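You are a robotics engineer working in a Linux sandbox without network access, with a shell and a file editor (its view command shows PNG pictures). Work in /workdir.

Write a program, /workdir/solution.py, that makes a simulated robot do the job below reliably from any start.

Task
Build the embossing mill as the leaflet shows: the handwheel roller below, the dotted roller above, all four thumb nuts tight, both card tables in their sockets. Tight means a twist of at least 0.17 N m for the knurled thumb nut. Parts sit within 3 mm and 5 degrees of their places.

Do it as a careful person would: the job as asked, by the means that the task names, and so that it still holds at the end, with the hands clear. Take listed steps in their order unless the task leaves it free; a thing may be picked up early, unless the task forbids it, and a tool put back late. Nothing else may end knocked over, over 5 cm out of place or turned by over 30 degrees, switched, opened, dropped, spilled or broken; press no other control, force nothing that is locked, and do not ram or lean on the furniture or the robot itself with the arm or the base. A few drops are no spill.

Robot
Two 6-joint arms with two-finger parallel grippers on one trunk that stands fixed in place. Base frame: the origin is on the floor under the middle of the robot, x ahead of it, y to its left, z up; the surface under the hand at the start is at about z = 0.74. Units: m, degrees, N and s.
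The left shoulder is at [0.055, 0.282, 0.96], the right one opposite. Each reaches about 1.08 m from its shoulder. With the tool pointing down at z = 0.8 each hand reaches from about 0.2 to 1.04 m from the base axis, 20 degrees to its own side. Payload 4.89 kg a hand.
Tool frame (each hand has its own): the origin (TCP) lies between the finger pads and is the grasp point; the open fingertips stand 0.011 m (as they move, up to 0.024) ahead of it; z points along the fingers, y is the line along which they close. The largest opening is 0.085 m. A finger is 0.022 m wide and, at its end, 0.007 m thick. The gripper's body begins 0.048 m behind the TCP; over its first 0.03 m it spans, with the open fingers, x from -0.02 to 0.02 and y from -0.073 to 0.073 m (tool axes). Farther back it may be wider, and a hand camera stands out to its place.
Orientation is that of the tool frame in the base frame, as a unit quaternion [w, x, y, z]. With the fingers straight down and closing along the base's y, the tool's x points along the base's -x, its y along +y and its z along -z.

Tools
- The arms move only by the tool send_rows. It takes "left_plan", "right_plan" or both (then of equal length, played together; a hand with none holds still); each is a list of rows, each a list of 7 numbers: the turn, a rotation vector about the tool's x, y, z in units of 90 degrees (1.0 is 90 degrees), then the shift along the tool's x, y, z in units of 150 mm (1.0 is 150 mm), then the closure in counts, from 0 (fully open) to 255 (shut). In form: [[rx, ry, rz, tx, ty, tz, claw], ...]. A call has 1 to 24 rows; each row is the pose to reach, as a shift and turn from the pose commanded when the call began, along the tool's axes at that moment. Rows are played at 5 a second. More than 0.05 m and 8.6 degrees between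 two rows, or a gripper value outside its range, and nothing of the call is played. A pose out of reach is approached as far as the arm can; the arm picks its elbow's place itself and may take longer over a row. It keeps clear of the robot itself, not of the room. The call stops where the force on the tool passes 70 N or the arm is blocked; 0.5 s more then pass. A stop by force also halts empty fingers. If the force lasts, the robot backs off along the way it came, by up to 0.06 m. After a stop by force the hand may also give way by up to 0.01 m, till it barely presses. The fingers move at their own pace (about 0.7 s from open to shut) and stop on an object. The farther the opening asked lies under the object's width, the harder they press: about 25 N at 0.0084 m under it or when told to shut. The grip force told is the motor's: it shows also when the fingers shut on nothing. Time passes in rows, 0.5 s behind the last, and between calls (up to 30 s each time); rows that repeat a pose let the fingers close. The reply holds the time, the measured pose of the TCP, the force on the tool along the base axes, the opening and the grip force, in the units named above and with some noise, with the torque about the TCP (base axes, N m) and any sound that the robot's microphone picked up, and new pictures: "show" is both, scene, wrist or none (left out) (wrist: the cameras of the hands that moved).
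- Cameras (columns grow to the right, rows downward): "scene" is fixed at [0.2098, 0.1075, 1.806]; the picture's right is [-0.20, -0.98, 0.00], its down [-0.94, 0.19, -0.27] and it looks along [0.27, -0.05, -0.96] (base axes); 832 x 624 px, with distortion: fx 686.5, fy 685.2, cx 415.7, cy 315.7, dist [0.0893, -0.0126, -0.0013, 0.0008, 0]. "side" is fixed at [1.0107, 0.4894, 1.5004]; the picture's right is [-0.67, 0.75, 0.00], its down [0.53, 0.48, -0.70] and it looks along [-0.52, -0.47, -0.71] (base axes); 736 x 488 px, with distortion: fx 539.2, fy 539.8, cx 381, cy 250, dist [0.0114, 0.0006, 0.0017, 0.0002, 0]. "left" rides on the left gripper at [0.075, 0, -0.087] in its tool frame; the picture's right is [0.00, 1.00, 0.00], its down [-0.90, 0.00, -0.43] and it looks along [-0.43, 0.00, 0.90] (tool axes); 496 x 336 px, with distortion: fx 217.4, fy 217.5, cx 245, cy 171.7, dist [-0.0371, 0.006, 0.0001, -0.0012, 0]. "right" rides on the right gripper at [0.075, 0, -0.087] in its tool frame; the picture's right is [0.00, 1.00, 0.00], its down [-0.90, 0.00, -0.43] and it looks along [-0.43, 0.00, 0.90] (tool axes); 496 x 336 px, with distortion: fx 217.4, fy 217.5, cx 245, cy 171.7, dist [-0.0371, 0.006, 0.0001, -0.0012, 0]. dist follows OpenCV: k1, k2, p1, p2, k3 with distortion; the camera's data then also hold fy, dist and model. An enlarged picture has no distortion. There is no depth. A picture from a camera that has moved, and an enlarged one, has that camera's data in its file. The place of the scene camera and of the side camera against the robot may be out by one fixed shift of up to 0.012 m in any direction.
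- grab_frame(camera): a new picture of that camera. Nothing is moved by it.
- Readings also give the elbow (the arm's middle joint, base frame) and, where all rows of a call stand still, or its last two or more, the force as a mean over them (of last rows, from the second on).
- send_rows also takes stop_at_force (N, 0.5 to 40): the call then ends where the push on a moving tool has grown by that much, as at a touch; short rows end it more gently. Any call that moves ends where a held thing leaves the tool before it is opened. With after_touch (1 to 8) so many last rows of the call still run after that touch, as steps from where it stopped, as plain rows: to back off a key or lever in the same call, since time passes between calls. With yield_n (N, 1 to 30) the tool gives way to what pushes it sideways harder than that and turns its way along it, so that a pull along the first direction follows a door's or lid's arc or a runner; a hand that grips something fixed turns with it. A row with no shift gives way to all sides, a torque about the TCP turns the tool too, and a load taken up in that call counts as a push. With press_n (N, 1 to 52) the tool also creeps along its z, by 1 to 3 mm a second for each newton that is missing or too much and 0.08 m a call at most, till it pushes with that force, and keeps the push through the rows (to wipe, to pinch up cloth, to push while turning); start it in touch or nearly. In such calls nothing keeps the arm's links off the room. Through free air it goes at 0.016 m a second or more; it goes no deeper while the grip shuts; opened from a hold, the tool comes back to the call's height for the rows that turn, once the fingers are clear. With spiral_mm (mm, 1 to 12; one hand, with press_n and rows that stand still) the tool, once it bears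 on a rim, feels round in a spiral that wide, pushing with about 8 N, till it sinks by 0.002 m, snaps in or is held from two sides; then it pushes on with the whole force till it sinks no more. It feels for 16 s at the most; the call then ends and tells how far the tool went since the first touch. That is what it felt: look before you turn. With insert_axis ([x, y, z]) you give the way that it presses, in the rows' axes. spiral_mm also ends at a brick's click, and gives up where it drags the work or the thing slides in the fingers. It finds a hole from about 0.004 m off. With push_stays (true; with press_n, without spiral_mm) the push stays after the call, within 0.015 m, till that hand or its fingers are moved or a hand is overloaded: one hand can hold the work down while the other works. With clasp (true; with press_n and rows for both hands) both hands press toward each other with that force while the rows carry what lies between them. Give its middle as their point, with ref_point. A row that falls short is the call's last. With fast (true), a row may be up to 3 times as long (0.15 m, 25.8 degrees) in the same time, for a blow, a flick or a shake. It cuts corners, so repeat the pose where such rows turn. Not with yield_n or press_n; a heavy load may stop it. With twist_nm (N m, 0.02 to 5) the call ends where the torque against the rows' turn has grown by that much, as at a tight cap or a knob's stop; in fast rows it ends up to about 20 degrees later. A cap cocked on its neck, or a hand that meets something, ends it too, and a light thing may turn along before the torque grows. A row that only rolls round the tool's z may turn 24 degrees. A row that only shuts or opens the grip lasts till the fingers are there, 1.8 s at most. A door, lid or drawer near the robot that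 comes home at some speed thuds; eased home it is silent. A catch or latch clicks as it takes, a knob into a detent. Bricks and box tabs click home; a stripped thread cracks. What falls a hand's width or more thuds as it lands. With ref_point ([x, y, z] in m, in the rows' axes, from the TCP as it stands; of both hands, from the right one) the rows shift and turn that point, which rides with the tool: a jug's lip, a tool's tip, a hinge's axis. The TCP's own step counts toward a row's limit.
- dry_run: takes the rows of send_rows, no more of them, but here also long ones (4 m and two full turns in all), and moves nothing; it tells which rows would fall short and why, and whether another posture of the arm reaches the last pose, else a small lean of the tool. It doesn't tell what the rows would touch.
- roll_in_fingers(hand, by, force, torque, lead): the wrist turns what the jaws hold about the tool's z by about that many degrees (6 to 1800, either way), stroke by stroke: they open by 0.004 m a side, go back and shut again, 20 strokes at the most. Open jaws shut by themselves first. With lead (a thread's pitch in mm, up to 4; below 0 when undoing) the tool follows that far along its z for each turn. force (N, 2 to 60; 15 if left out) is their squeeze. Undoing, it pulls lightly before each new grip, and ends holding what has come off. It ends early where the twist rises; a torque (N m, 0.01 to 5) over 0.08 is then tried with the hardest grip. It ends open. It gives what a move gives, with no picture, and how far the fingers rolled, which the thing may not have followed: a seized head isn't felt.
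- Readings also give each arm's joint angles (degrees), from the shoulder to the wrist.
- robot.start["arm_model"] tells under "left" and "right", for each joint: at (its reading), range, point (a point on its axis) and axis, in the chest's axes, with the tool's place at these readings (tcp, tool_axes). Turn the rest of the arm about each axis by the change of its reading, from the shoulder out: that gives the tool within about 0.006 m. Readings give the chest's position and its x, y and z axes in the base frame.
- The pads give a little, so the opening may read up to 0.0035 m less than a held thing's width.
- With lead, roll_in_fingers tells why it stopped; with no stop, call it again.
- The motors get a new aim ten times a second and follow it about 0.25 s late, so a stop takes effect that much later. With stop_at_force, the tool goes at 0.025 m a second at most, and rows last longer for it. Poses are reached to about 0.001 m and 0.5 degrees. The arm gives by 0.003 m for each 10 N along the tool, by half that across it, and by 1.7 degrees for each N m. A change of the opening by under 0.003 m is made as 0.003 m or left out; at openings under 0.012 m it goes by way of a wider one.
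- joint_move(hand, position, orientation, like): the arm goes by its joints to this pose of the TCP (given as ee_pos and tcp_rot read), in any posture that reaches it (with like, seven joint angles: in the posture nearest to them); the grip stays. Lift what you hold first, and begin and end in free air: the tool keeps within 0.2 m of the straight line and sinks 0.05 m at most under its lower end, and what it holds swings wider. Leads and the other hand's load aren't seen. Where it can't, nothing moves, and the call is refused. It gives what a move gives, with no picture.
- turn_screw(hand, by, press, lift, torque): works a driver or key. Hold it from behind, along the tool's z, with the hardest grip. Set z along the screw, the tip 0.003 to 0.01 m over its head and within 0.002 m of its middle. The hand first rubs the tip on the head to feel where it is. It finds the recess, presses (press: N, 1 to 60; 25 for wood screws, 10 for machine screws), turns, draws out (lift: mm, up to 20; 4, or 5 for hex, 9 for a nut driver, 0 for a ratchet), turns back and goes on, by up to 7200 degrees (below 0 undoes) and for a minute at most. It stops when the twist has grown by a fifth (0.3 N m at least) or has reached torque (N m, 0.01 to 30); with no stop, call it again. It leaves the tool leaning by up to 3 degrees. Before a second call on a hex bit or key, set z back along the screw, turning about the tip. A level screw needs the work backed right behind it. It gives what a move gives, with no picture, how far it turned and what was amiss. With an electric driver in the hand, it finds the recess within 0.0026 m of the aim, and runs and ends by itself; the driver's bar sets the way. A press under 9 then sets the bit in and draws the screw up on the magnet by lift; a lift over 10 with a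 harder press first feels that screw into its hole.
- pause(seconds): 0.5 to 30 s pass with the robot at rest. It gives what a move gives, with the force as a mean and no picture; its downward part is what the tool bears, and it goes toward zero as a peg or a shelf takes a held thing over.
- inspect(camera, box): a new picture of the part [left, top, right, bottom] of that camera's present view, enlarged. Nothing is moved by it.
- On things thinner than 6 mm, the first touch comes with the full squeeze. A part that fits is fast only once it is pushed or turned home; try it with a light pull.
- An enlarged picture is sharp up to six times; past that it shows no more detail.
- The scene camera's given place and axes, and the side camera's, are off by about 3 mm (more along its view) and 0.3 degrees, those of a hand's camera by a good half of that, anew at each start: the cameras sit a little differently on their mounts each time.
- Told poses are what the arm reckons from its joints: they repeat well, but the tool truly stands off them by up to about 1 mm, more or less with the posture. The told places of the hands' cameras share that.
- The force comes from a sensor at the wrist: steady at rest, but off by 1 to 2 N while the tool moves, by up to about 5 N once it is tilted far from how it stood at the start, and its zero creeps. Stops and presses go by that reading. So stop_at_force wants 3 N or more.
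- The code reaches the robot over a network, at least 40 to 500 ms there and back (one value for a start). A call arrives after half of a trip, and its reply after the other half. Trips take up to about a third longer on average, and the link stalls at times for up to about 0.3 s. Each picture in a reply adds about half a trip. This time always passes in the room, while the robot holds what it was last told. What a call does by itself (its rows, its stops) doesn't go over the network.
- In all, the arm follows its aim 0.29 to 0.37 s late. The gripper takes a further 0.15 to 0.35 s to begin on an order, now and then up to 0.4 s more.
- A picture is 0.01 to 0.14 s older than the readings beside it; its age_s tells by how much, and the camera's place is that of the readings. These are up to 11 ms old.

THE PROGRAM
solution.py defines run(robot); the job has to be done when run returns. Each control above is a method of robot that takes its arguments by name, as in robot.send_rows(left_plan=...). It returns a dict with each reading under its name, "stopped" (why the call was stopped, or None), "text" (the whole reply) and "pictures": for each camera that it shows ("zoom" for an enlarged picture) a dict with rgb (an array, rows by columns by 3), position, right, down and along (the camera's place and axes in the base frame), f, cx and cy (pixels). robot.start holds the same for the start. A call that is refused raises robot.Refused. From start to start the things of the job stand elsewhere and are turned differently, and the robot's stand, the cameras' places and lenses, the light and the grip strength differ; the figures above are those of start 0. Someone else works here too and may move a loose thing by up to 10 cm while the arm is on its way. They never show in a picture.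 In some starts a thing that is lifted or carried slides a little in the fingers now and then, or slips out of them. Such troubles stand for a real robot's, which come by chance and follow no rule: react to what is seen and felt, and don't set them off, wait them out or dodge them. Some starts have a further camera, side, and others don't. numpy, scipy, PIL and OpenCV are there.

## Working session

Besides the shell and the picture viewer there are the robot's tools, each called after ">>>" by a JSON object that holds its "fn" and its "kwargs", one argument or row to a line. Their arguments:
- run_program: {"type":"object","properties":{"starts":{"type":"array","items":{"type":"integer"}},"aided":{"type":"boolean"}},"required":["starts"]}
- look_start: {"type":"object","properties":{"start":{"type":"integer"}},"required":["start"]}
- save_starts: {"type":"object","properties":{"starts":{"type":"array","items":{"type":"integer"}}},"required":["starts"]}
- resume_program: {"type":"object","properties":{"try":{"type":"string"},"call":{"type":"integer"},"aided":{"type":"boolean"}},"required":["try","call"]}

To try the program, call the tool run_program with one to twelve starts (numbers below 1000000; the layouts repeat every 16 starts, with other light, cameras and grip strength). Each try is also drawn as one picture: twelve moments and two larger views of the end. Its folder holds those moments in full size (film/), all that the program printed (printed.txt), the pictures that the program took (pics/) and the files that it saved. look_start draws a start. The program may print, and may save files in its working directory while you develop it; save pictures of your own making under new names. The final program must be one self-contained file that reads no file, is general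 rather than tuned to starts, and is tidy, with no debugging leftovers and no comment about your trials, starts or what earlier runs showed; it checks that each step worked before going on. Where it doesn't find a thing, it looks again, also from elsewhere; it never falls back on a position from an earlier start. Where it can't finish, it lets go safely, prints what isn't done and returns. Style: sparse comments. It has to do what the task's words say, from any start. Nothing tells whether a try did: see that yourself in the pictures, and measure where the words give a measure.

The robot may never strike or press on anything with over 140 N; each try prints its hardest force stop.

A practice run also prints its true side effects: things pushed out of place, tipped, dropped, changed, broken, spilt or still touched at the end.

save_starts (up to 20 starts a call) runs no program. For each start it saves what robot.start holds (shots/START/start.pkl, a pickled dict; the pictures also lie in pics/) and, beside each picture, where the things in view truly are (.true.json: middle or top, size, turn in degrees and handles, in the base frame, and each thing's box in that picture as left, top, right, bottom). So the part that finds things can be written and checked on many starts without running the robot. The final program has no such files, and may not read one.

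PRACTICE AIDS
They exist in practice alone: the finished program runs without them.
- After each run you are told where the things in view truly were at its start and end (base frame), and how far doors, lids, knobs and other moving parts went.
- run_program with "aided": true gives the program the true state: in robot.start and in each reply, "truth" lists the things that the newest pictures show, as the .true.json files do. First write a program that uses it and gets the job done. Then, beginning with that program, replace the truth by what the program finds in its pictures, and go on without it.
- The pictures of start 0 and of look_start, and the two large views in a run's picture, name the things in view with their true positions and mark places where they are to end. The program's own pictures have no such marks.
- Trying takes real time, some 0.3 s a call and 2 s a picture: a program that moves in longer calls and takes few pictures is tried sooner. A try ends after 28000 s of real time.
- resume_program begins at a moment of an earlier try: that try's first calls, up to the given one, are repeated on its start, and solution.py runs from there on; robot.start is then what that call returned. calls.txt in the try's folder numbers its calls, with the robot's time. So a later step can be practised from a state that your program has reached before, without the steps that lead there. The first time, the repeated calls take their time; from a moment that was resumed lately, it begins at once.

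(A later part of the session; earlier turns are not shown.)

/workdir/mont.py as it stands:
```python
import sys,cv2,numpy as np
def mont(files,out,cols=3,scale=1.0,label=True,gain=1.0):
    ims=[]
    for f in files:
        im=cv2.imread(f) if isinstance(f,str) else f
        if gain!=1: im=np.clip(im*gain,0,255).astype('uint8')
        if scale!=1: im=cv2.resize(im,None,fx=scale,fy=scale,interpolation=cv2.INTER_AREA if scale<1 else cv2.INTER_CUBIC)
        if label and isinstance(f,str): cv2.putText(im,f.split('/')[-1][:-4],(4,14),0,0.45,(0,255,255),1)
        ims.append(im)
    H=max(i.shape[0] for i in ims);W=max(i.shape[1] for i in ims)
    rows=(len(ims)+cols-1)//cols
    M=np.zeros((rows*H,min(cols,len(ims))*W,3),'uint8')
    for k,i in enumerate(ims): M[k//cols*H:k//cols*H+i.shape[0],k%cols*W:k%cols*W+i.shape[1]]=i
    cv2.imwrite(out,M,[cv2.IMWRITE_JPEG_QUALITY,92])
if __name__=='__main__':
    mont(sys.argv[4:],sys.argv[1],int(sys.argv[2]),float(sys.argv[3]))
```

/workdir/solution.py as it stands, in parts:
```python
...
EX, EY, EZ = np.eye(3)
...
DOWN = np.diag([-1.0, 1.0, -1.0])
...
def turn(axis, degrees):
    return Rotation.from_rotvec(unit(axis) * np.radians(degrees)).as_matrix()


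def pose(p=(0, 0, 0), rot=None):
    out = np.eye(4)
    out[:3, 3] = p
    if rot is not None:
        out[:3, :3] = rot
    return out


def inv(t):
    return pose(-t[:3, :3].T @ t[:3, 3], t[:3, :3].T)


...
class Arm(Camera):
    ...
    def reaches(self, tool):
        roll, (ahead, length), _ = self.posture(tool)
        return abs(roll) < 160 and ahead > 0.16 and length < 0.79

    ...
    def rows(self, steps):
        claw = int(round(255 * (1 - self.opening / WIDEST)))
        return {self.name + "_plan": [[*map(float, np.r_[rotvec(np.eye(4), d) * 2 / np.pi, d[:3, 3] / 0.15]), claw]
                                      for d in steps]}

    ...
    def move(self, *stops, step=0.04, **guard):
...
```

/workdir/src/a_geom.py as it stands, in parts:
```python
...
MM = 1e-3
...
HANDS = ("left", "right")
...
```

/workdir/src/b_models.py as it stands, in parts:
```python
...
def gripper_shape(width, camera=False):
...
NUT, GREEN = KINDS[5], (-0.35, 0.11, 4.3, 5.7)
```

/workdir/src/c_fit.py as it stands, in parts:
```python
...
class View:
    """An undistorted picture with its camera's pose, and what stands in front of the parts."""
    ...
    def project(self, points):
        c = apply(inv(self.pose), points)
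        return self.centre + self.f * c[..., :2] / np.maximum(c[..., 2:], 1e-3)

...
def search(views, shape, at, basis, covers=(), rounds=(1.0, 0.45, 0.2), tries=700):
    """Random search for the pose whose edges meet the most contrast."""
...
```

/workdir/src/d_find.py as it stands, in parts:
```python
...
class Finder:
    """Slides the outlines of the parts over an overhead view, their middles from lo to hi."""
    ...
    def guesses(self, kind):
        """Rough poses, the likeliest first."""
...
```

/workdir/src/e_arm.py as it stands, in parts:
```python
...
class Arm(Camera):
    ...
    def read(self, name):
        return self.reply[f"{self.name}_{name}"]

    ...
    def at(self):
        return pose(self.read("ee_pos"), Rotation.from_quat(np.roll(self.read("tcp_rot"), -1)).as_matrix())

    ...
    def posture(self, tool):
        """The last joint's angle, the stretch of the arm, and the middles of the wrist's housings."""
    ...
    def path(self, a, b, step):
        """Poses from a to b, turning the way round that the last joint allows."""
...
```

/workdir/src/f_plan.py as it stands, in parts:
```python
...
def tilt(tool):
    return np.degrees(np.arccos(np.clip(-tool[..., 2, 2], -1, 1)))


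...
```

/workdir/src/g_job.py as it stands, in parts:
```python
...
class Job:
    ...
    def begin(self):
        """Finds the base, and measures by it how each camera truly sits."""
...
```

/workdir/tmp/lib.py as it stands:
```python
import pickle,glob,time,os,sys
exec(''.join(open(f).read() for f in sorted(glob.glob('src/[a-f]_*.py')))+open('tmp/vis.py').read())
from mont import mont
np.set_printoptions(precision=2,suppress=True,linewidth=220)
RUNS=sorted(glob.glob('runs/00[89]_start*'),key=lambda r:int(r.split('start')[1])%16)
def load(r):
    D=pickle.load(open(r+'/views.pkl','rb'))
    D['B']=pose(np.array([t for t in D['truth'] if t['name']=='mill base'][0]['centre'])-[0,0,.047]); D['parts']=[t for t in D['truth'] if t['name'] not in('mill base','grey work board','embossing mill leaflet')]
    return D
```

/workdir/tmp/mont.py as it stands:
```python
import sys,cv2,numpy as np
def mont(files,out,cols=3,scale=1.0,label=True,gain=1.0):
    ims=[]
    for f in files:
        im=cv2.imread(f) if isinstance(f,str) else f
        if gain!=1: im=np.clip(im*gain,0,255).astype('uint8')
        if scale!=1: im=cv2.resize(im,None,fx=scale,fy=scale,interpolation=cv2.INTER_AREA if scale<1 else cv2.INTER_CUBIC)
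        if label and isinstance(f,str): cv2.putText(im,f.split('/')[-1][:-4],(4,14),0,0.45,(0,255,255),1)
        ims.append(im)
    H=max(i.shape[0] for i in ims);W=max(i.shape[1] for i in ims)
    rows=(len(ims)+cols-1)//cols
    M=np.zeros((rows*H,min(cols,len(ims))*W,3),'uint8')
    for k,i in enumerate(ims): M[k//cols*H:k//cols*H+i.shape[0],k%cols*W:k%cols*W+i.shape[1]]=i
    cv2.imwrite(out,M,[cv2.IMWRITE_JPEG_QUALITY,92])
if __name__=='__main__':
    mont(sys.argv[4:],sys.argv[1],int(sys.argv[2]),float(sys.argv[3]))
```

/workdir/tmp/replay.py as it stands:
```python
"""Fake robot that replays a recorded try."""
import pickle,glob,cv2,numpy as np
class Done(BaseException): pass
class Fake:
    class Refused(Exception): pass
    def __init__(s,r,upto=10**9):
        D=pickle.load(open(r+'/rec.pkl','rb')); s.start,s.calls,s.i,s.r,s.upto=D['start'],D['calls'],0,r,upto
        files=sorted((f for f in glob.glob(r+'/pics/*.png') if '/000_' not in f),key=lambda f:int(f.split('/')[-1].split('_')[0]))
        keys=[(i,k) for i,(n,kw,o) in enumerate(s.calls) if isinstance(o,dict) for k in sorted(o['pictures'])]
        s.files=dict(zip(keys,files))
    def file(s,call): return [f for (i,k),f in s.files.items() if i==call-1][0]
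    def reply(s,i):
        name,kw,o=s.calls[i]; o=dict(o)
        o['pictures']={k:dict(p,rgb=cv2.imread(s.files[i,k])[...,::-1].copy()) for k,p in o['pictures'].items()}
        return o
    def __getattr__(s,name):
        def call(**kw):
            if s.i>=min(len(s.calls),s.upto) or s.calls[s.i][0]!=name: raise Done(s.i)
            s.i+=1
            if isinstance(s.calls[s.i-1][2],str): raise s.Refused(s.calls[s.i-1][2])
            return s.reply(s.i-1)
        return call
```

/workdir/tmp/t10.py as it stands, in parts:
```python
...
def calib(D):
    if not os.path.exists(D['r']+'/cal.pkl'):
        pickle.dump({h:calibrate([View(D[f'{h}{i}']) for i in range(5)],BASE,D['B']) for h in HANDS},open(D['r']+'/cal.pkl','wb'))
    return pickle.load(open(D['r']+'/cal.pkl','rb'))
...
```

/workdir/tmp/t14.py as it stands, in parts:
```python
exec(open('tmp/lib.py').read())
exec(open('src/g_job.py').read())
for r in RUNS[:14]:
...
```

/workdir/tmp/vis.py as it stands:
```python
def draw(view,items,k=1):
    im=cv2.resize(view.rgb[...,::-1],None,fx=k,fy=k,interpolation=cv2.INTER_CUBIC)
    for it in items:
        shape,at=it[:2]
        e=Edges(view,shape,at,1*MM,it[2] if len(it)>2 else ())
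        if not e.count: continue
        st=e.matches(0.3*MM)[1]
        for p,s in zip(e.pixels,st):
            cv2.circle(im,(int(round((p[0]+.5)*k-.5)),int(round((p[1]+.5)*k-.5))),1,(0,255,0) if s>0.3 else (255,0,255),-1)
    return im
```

```bash
cd /workdir && for s in 144 147 157 149 146 129; do echo $s; grep -m22 -A15 " survey" runs/012_start$s/log.txt | head -16 | grep nut | cut -c12-120; done
cat > tmp/rl.py <<'EOF'
exec(open('tmp/lib.py').read())
exec(open('src/g_job.py').read())
exec(open('tmp/replay.py').read())
def started(r):
    """Job after begin(), from a recorded try (cached calibration)."""
    r=glob.glob('runs/'+r.replace('_','_start'))[0]; F=Fake(r); job=Job(F)
    if not os.path.exists(r+'/cal.pkl'):
        job.begin(); pickle.dump((job.base,job.scene.mount,[(a.base,a.mount) for a in job.arms]),open(r+'/cal.pkl','wb'))
    job.base,job.scene.mount,arms=pickle.load(open(r+'/cal.pkl','rb'))
    for a,(b,m) in zip(job.arms,arms): a.base,a.mount=b,m
    return job,F
def view(job,F,call):
    n,kw,o=F.calls[call-1]; cam=job.scene if kw['camera']=='scene' else job.arms[HANDS.index(kw['camera'])]
    v=View(F.reply(call-1)['pictures']['zoom'],cam.mount)
    if cam is not job.scene:
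        cam.reply=[c[2] for c in F.calls[:call] if c[0]!='inspect' and isinstance(c[2],dict)][-1]
        v.covers=[(gripper_shape(cam.read('width')),cam.at,MM)]
    return v
def surveys(F):
    s=[i+1 for i,c in enumerate(F.calls) if c[0]=='inspect' and c[1]['camera']=='scene']
    return [c for c in s if all(c+k in s for k in range(8)) and c-1 not in s]
EOF
cat > tmp/t15.py <<'EOF'
exec(open('tmp/rl.py').read())
ims=[]
for r in ('012_144','012_147','012_157'):
    job,F=started(r); c=surveys(F); print(r,c); m=job.base[:3,3]
    f=Finder([view(job,F,c[-1]+k) for k in range(8)],job.base,m+(-.275,-.49,0),m+(.18,.49,0))
    im=f.top.rgb.astype('uint8')[...,::-1].copy()
    for i,g in enumerate(itertools.islice(f.guesses(NUT),25)):
        p=f.top.project(g.at[:3,3]).astype(int); cv2.circle(im,tuple(map(int,p)),34,(0,0,255),1); cv2.putText(im,f'{i}:{g.score:.2f}',(int(p[0])+30,int(p[1])),0,.7,(0,0,255),2)
    cv2.imwrite(f'tmp/top{r}.jpg',np.rot90(im[160:-160,160:-160]))
EOF
python3 tmp/t15.py 2>&1 | head
```

```text
144
147
157
      <thumb nut [ 95.8 -31.7   7.4] z[ 4.  -3.7 57. ] h89.9 s0.74>
      <thumb nut [ 96.9 127.9   5.8] z[  1.4 -10.1  56.4] h90.1 s0.68>
      <thumb nut [-21.3 391.9   2.6] z[-0.2 -0.4 57.3] h90.0 s0.65>
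      <thumb nut [ -15.4 -476.7    0.6] z[-53.3  20.7   3.3] h-20.4 s0.50>
149
      <thumb nut [  90.4 -246.     6.4] z[-5.   3.4 57. ] h89.9 s0.68>
      <thumb nut [-192.2   61.9    7.1] z[-8.4 -9.9 55.8] h90.9 s0.64>
      <thumb nut [-196.8  -51.2    7.4] z[-8.2 -6.4 56.3] h89.6 s0.64>
      <thumb nut [-97.5 336.7   6.4] z[ 0.1 -5.6 57. ] h89.9 s0.57>
146
      <thumb nut [-97.6  45.3   7.5] z[-10.4  -6.7  56. ] h90.4 s0.68>
      <thumb nut [-186.    11.2    5.2] z[-7.6 -6.2 56.5] h90.6 s0.66>
      <thumb nut [-110.6  222.2    7.5] z[-5.8 -2.3 57. ] h90.2 s0.58>
      <thumb nut [  80.7 -391.5    3.2] z[ 14.5 -21.9  50.9] h134.2 s0.54>
129
      <thumb nut [-100.   163.4    5.8] z[-11.3  -9.2  55.4] h91.1 s0.58>
      <thumb nut [-156.5 -289.5    7.4] z[ 6.   6.4 56.6] h90.2 s0.57>
      <thumb nut [ -88.2 -296.4    7.1] z[-0.6  7.7 56.8] h90.0 s0.55>
      <thumb nut [-114.1  311.8    6.5] z[-0.4 -7.7 56.8] h89.9 s0.50>
012_144 [26, 93, 165, 462]
012_147 [26, 98, 325, 405]
012_157 [26, 273, 362, 401]
```

View /workdir/tmp/top012_147.jpg

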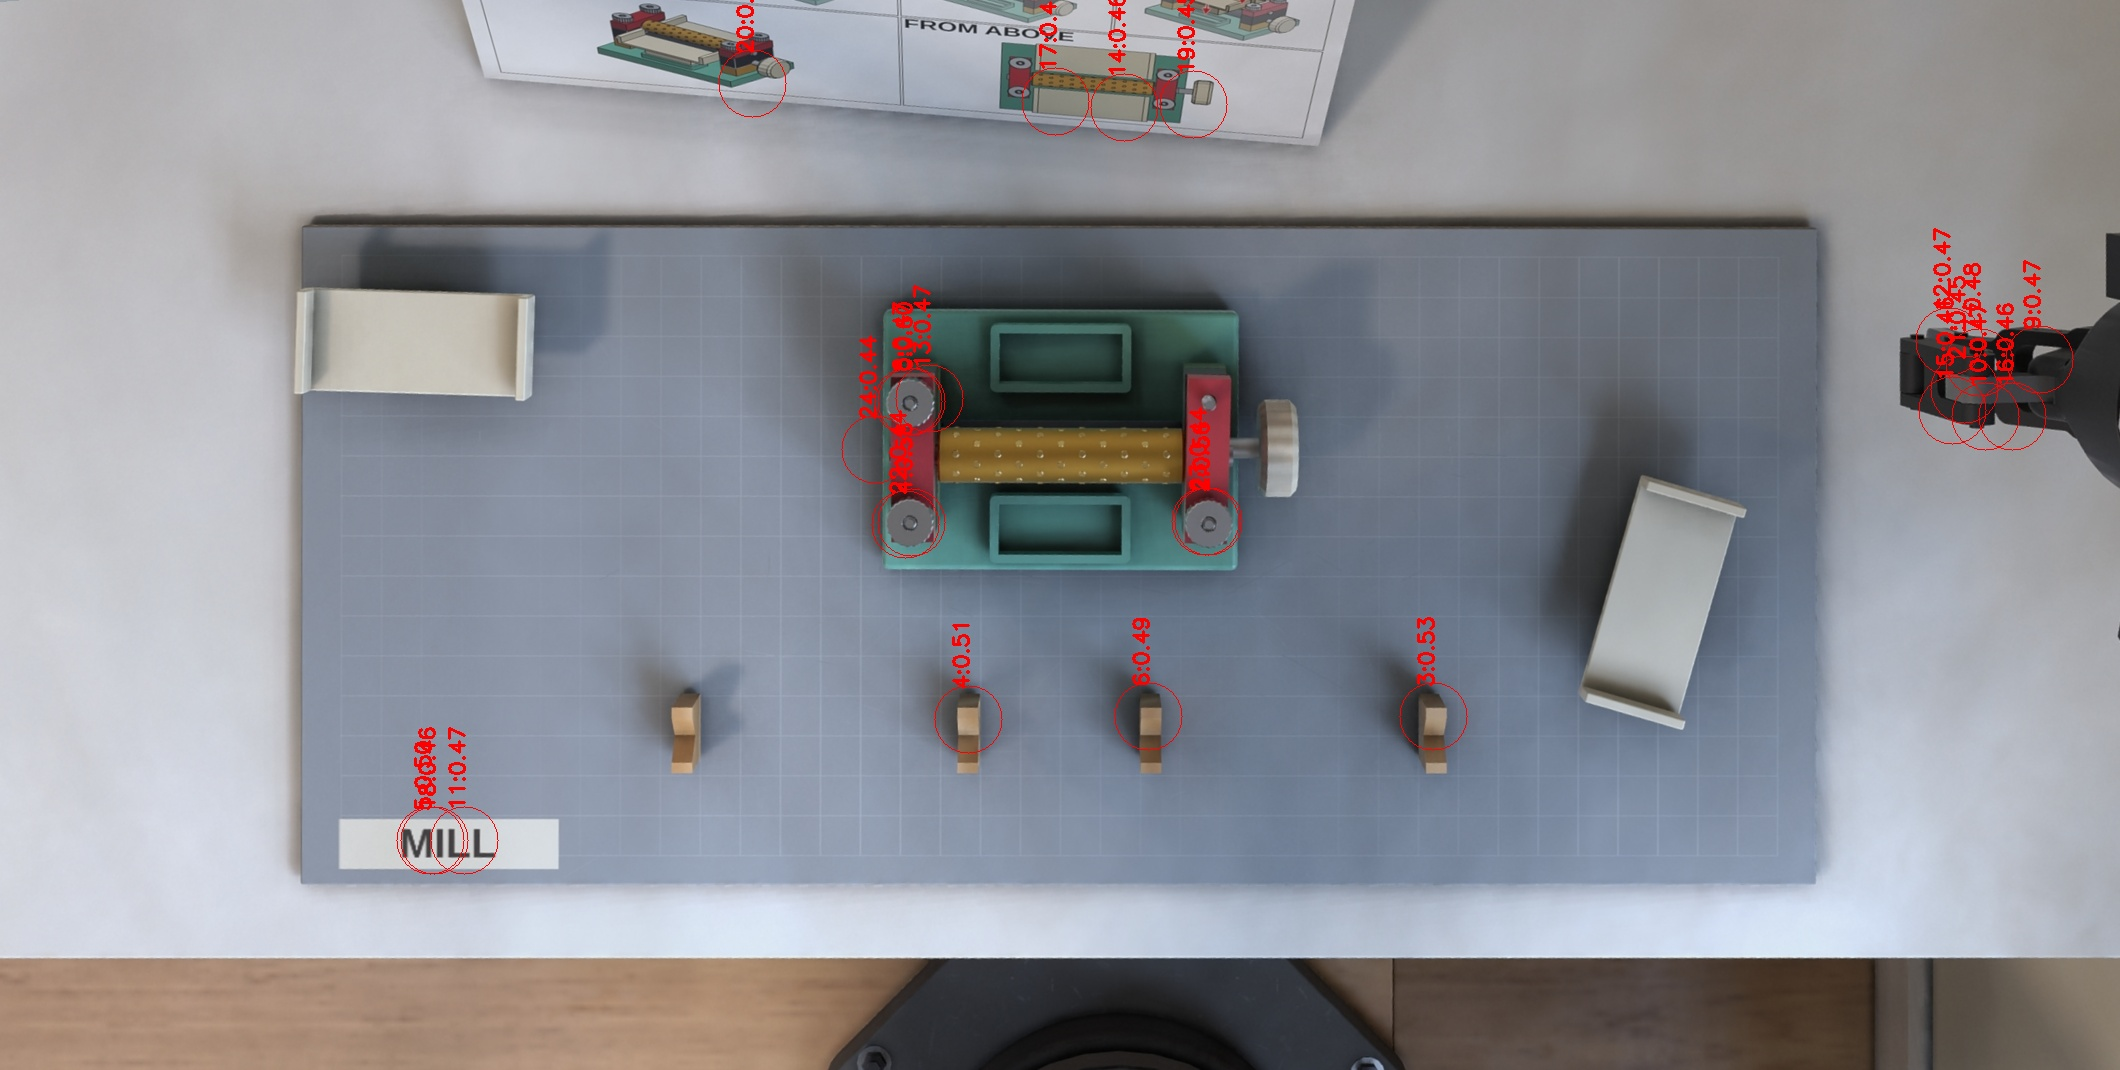

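```bash
cd /workdir && grep -E "^ +[0-9]+ +[0-9]+ +<(card|thumb)" runs/012_start147/log.txt | cut -c1-90 | head -14; grep -E "^ +[0-9]+ +[0-9]+ +<(card|thumb)" runs/012_start144/log.txt | cut -c1-90 | head -20; python3 mont.py tmp/m0.jpg 1 0.75 tmp/top012_144.jpg tmp/top012_157.jpg
```

```text
  58     81      <card table [ -30.3 -339.    24.5] z[ 1.1 -1.2 57.3] h164.7 s0.63>
  58     81      <card table [ 49.5 315.9  25.7] z[ 4.3 -0.7 57.1] h-91.7 s0.62>
  58     81      <thumb nut [ -93.4 -105.1    5.1] z[10.6  2.5 56.3] h90.3 s0.74>
  58     81      <thumb nut [-128.   232.8    7.8] z[ 3.1 -2.2 57.2] h90.0 s0.69>
  58     81      <thumb nut [-126.6 -282.7    6.8] z[ 6.2 -6.9 56.5] h89.6 s0.68>
  58     81      <thumb nut [ 35.4 229.    7.6] z[  4.5 -10.2  56.2] h90.0 s0.67>
 105    184      <card table [ -76.3 -295.7   23.4] z[-0.7  4.5 57.1] h164.2 s0.67>
 105    184      <card table [ 51.1 315.5  24.9] z[ 4.3 -0.7 57.1] h-91.8 s0.62>
 105    184      <thumb nut [ -92.1 -105.3    6.1] z[10.5  2.8 56.3] h90.2 s0.73>
 105    184      <thumb nut [-127.3  235.4    6.6] z[11.7 -9.4 55.3] h89.1 s0.70>
 105    184      <thumb nut [ 37.5 227.6  12.5] z[  4.8 -10.1  56.2] h90.0 s0.67>
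 105    184      <thumb nut [  10.4 -459.3    2.2] z[56.9 -2.7 -5.9] h-1.5 s0.50>
 332    741      <card table [ -76.6 -295.    25.7] z[-1.   4.2 57.1] h164.3 s0.66>
 332    741      <card table [ 49.6 315.7  26.1] z[ 4.5 -0.6 57.1] h-91.8 s0.62>
  58     78      <card table [ 44.8 380.2  22.6] z[ 2.   0.2 57.3] h94.6 s0.59>
  58     78      <card table [  52.9 -298.6   25.2] z[-4.1 -0.7 57.1] h-93.3 s0.58>
  58     78      <thumb nut [104.3 237.7   6.8] z[-3.5 -2.4 57.1] h89.9 s0.62>
  58     78      <thumb nut [-71.4 152.6   7.5] z[ 1.1 -3.7 57.2] h89.9 s0.59>
  58     78      <thumb nut [-13.  260.4   8.2] z[-3.2 -4.6 57. ] h90.0 s0.53>
  58     78      <thumb nut [-199.5  298.1   13.1] z[ 0.1 57.2 -2.8] h85.3 s0.53>
 125    204      <card table [  51.8 -298.1   26.8] z[ 2.  -0.8 57.3] h-93.4 s0.59>
 125    204      <card table [ 43.5 380.   21.9] z[ 2.1  0.2 57.3] h94.8 s0.58>
 125    204      <thumb nut [103.4 237.6   6. ] z[-4.4 -2.3 57.1] h90.0 s0.63>
 125    204      <thumb nut [-72.2 151.9   5.9] z[ 1.6 -3.7 57.2] h89.9 s0.61>
 125    204      <thumb nut [-14.  260.2   6.8] z[-2.1 -4.4 57.1] h90.0 s0.53>
 125    204      <thumb nut [-200.3  297.3   10.1] z[-1.1 57.2 -2.5] h83.4 s0.53>
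 197    343      <card table [  53.4 -299.1   23.5] z[ 0.5 -0.6 57.3] h-93.4 s0.59>
 197    343      <card table [ 43.4 380.   22. ] z[ 2.   0.2 57.3] h94.7 s0.58>
 197    343      <thumb nut [102.7 237.3   7.4] z[-3.5 -2.1 57.2] h90.0 s0.64>
 197    343      <thumb nut [-72.1 152.1   6.8] z[-0.2 -5.1 57.1] h90.0 s0.58>
 197    343      <thumb nut [-13.7 259.9   6.7] z[-3.5 -2.2 57.1] h90.1 s0.53>
 197    343      <thumb nut [-200.5  302.5   10.5] z[  0.4 -57.3   2.1] h90.2 s0.51>
 469   1289      <card table [  52.3 -298.4   26.2] z[ 0.9 -1.  57.3] h-93.3 s0.61>
 469   1289      <card table [ 43.3 379.7  22.5] z[ 2.   0.2 57.3] h94.7 s0.58>
```

View /workdir/tmp/m0.jpg

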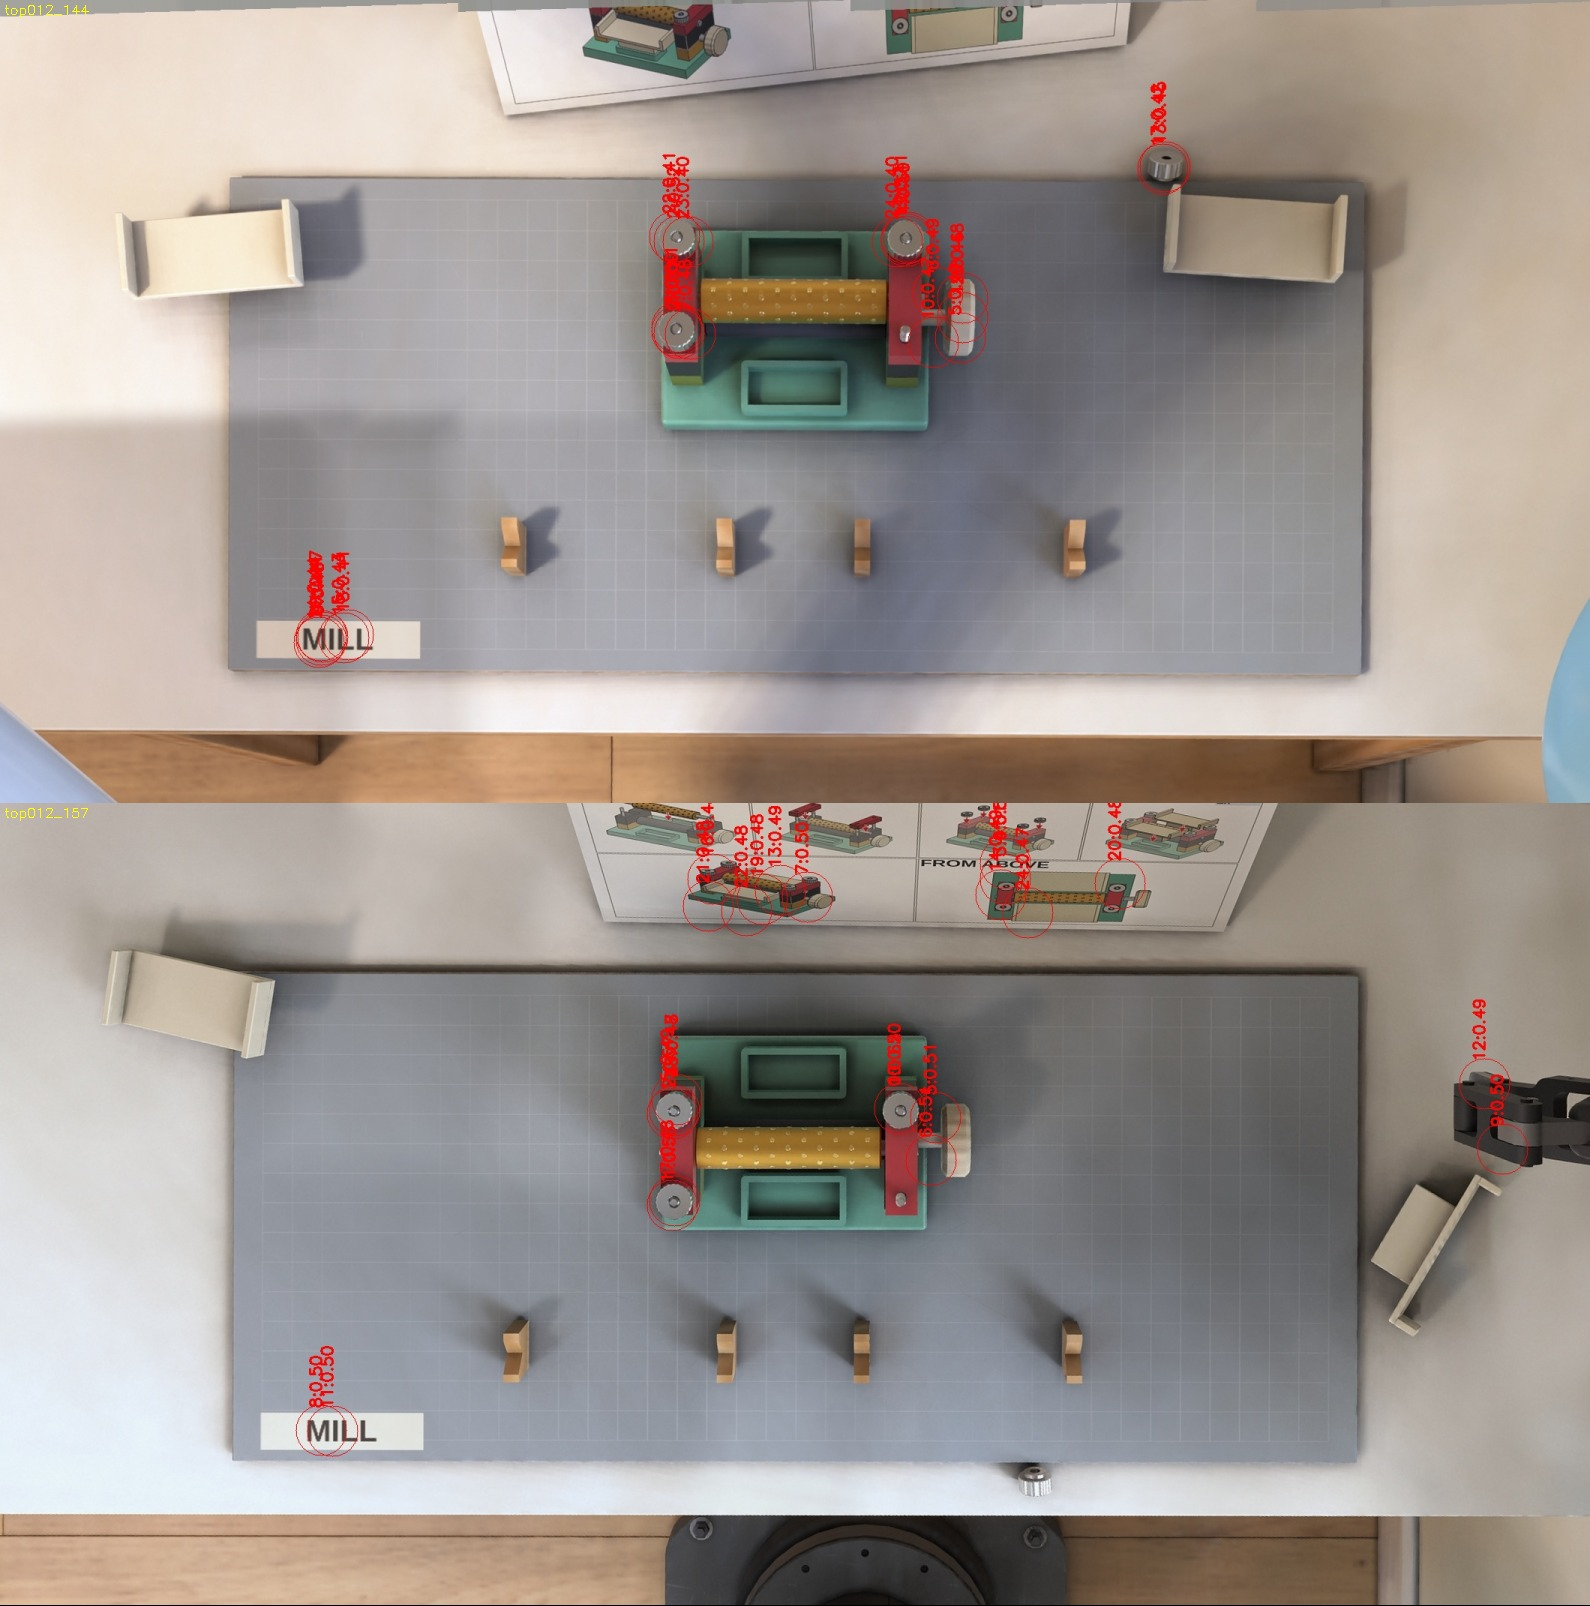

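```bash
cd /workdir
cat > tmp/ex8.py <<'EOF'


def run(robot):
    import pickle
    out = []
    rng = np.random.default_rng(int(robot.start['left_ee_pos'][0] * 1e4))
    arms = [Arm(robot, h) for h in HANDS]
    for arm in arms:
        arm.move(pose((0.76, 0.54 if arm.side > 0 else -0.36, 1.1), DOWN))
    for arm in arms:
        home = arm.at
        arm.move(pose((0.6, 0.15 * arm.side, 1.0), DOWN))
        n = 0
        while n < 130:
            az = rng.uniform(0, 360)
            rot = turn(turn(EZ, az) @ EX, rng.uniform(0, 62)) @ turn(EZ, rng.uniform(-180, 180)) @ DOWN
            tool = pose((rng.uniform(0.2, 0.55), arm.side * rng.uniform(-0.15, 0.45), rng.uniform(0.76, 0.95)), rot)
            if not arm.reaches(tool) or tool[0, 3] - 0.242 * tool[0, 2] > 0.4: continue
            far = pose((0.62, tool[1, 3], 0.95), rot)
            if not arm.reaches(far): continue
            way = arm.path(arm.at, far, 0.04)
            way = way[3::4] + [far, tool]
            steps = [inv(arm.at) @ t for t in way]
            try:
                o = robot.dry_run(**arm.rows(steps))
            except robot.Refused as e:
                print(str(e)[:200]); n += 5; continue
            out.append((arm.name, tool, len(way), o['text'], arm.shoulder)); n += 1
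        arm.move(home)
    pickle.dump(out, open('dry.pkl', 'wb'))
    print([t[3][:300] for t in out if 'every row' not in t[3]][:2])
EOF
cat src/[a-f]_*.py tmp/ex8.py > solution.py
```

```text
(no output)
```

>>> {"fn": "run_program", "kwargs": {
  "starts": [113,130]
}}

```text
start 113: the program ran to its end; ended at 58 s after 266 calls; force stops 0; side effects: none; picture: runs/013_start113/film.png
truly, at the start (base frame, m): lower bearing block middle [0.284, 0.044, 0.759], turned 83.0 degrees; lower bearing block middle [0.452, -0.215, 0.759], turned -90.0 degrees; spacer block middle [0.452, 0.185, 0.762], turned -90.0 degrees; spacer block middle [0.446, -0.083, 0.762], turned -74.0 degrees; bearing cap middle [0.521, 0.241, 0.757], turned 124.0 degrees; bearing cap middle [0.484, -0.175, 0.757], turned 80.0 degrees; handwheel roller middle [0.337, -0.091, 0.775], turned -90.0 degrees; dotted roller middle [0.337, 0.155, 0.775], turned -90.0 degrees; card table middle [0.557, 0.383, 0.772], turned -11.0 degrees; card table middle [0.527, -0.296, 0.772], turned 36.0 degrees; knurled thumb nut middle [0.381, 0.203, 0.755], turned -108.0 degrees; knurled thumb nut middle [0.369, 0.352, 0.755], turned -37.0 degrees; knurled thumb nut middle [0.393, -0.256, 0.755], turned 88.0 degrees; knurled thumb nut middle [0.325, -0.249, 0.755], turned 9.0 degrees; embossing mill leaflet middle [0.729, 0.014, 0.873], turned -85.0 degrees; mill base middle [0.482, 0.04, 0.796], turned -90.0 degrees
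truly, at the end (base frame, m): lower bearing block middle [0.284, 0.044, 0.759], turned 83.0 degrees; lower bearing block middle [0.452, -0.215, 0.759], turned -90.0 degrees; spacer block middle [0.452, 0.185, 0.762], turned -90.0 degrees; spacer block middle [0.446, -0.083, 0.762], turned -74.0 degrees; bearing cap middle [0.521, 0.241, 0.757], turned 124.0 degrees; bearing cap middle [0.484, -0.175, 0.757], turned 80.0 degrees; handwheel roller middle [0.337, -0.091, 0.775], turned -90.0 degrees; dotted roller middle [0.337, 0.155, 0.775], turned -90.0 degrees; card table middle [0.557, 0.383, 0.772], turned -11.0 degrees; card table middle [0.527, -0.296, 0.772], turned 36.0 degrees; knurled thumb nut middle [0.381, 0.203, 0.755], turned -108.0 degrees; knurled thumb nut middle [0.369, 0.352, 0.755], turned -37.0 degrees; knurled thumb nut middle [0.393, -0.256, 0.755], turned 88.0 degrees; knurled thumb nut middle [0.325, -0.249, 0.755], turned 9.0 degrees
['left hand would fall short: row 6, 7, 8 (row 6: joint 6 at its end (1 is at the shoulder); short by 0.006 m and 38.0 degrees; another posture of the arm reaches the last pose)', "left hand would fall short: row 4 (row 4: the arm would meet the robot's body; short by 0.043 m and 0.0 degrees; no clear posture reaches the last pose from here; it does with the tool turned by [7.0, 16.0, -24.0] degrees about the base axes)"]

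start 130: the program ran to its end; ended at 115 s after 266 calls; force stops 0; side effects: none; picture: runs/013_start130/film.png
truly, at the start (base frame, m): lower bearing block middle [0.677, 0.386, 0.759], turned -165.0 degrees; lower bearing block middle [0.621, -0.141, 0.759], turned 9.0 degrees; spacer block middle [0.332, 0.149, 0.75], turned -3.0 degrees; spacer block middle [0.559, 0.166, 0.762], turned -77.0 degrees; bearing cap middle [0.562, 0.281, 0.757], turned -98.0 degrees; bearing cap middle [0.467, -0.272, 0.757], turned 52.0 degrees; handwheel roller middle [0.374, -0.179, 0.767], turned -78.0 degrees; dotted roller middle [0.437, 0.155, 0.775], turned -90.0 degrees; card table middle [0.502, 0.359, 0.772], turned 12.0 degrees; card table middle [0.575, -0.319, 0.772], turned 96.0 degrees; knurled thumb nut middle [0.472, 0.262, 0.755], turned 8.0 degrees; knurled thumb nut middle [0.484, 0.085, 0.755], turned 41.0 degrees; knurled thumb nut middle [0.662, -0.351, 0.749], turned 116.0 degrees; knurled thumb nut middle [0.396, 0.051, 0.755], turned 19.0 degrees; mill base middle [0.582, 0.04, 0.796], turned -90.0 degrees; embossing mill leaflet middle [0.835, 0.003, 0.873], turned -88.0 degrees
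truly, at the end (base frame, m): lower bearing block middle [0.677, 0.386, 0.759], turned -165.0 degrees; lower bearing block middle [0.621, -0.141, 0.759], turned 9.0 degrees; spacer block middle [0.332, 0.149, 0.75], turned -3.0 degrees; spacer block middle [0.559, 0.166, 0.762], turned -77.0 degrees; bearing cap middle [0.562, 0.281, 0.757], turned -98.0 degrees; bearing cap middle [0.467, -0.272, 0.757], turned 52.0 degrees; handwheel roller middle [0.374, -0.179, 0.767], turned -78.0 degrees; dotted roller middle [0.437, 0.155, 0.775], turned -90.0 degrees; card table middle [0.502, 0.359, 0.772], turned 12.0 degrees; card table middle [0.575, -0.319, 0.772], turned 96.0 degrees; knurled thumb nut middle [0.472, 0.262, 0.755], turned 8.0 degrees; knurled thumb nut middle [0.484, 0.085, 0.755], turned 41.0 degrees; knurled thumb nut middle [0.662, -0.351, 0.749], turned 116.0 degrees; knurled thumb nut middle [0.396, 0.051, 0.755], turned 19.0 degrees
["left hand would fall short: row 6, 7 (row 6: the arm would meet the robot's body; short by 0.003 m and 7.0 degrees; another posture of the arm reaches the last pose)", "left hand would fall short: row 6 (row 6: the arm would meet the robot's body; short by 0.011 m and 0.0 degrees; no clear posture reaches the last pose from here; it does with the tool turned by [-4.0, 8.0, -12.0] degrees about the base axes)"]
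```

```bash
cd /workdir && cat > tmp/t16.py <<'EOF'
exec(open('tmp/lib.py').read())
import re,collections
rows=[]; why=collections.Counter()
for r in glob.glob('runs/013_*'):
    for name,tool,n,text,sh in pickle.load(open(r+'/dry.pkl','rb')):
        a=Arm.__new__(Arm); a.side=1 if name=='left' else -1; a.shoulder=sh
        roll,(ahead,length),w=a.posture(tool)
        m=re.search(r'row (\d+): ([^;]*);',text)
        if m: why[m.group(2)[:40],int(m.group(1))==n]+=1
        if m and int(m.group(1))<n: continue
        rows.append((0 if m else 1,a.side,*tool[:3,3]*(1,a.side,1),tilt(tool),roll,ahead,length,*w[:,0],w[1,1]*a.side,w[1,2]))
print(why); A=np.array(rows); print(len(A),A[:,0].sum())
print('ok side x y z tilt roll ahead length w0x w1x w2x w3x cy cz')
B=A[A[:,0]==0]; print(B[np.argsort(-B[:,9:13].min(1))][:22])
for t in (.12,.15,.18,.2,.22,.25): 
    k=A[:,9:13].min(1)>t; print(t,k.sum(),(A[k,0]==0).sum(),A[~k,0].sum())
EOF
python3 tmp/t16.py 2>&1 | head -50
```

```text
Counter({("the arm would meet the robot's body", True): 14, ('joint 6 at its end (1 is at the shoulder', False): 12, ('the arm would meet the other arm', True): 4, ("the arm would meet the robot's body", False): 1})
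507 489.0
ok side x y z tilt roll ahead length w0x w1x w2x w3x cy cz
[[   0.     -1.      0.21    0.43    0.89   55.03   58.73    0.24    0.28    0.31    0.35    0.31    0.21    0.57    1.03]
 [   0.     -1.      0.27    0.32    0.92   50.46   83.12    0.18    0.26    0.31    0.33    0.28    0.19    0.49    1.07]
 [   0.      1.      0.21    0.02    0.78   36.68   63.69    0.22    0.22    0.26    0.28    0.19    0.26    0.15    0.97]
 [   0.     -1.      0.24   -0.03    0.89   46.6    29.85    0.55    0.57    0.21    0.2     0.17    0.29   -0.2     1.05]
 [   0.     -1.      0.39   -0.11    0.93   59.12   55.58    0.53    0.54    0.26    0.21    0.16    0.29   -0.21    1.06]
 [   0.     -1.      0.2     0.16    0.79    7.94  131.29    0.19    0.21    0.23    0.24    0.15    0.22    0.15    1.03]
 [   0.      1.      0.35   -0.09    0.87   53.37 -111.88    0.52    0.52    0.24    0.19    0.15    0.27   -0.19    1.01]
 [   0.     -1.      0.21   -0.      0.8     0.6     1.52    0.33    0.34    0.21    0.21    0.15    0.25   -0.      1.04]
 [   0.      1.      0.27    0.35    0.91   55.77  131.43    0.17    0.24    0.28    0.29    0.26    0.15    0.55    1.05]
 [   0.     -1.      0.2     0.43    0.92   51.17   54.76    0.2     0.27    0.26    0.29    0.26    0.14    0.6     1.07]
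 [   0.     -1.      0.22   -0.13    0.84   21.41  -65.2     0.51    0.53    0.18    0.16    0.13    0.25   -0.2     1.07]
 [   0.      1.      0.25   -0.      0.77   26.94    4.6     0.31    0.31    0.17    0.14    0.09    0.21   -0.      0.99]
 [   0.     -1.      0.27   -0.13    0.8    56.17   40.95    0.35    0.37    0.15    0.11    0.08    0.2    -0.01    0.93]
 [   0.     -1.      0.26    0.03    0.77   41.62  106.35    0.29    0.3     0.15    0.1     0.06    0.18    0.01    0.95]
 [   0.     -1.      0.2    -0.05    0.83   55.92  -54.01    0.51    0.52    0.1     0.06    0.04    0.17   -0.19    0.97]
 [   0.      1.      0.23    0.01    0.82   57.27   87.      0.22    0.24    0.1     0.05    0.03    0.15    0.11    0.95]
 [   0.      1.      0.21   -0.13    0.77   41.86 -137.17    0.45    0.45    0.1     0.05    0.03    0.16   -0.14    0.95]
 [   0.     -1.      0.26    0.09    0.79   61.06  -58.07    0.27    0.28    0.11    0.06    0.02    0.15    0.03    0.91]]
0.12 472 11 28.0
0.15 428 6 67.0
0.18 376 3 116.0
0.2 336 1 154.0
0.22 297 0 192.0
0.25 211 0 278.0
```

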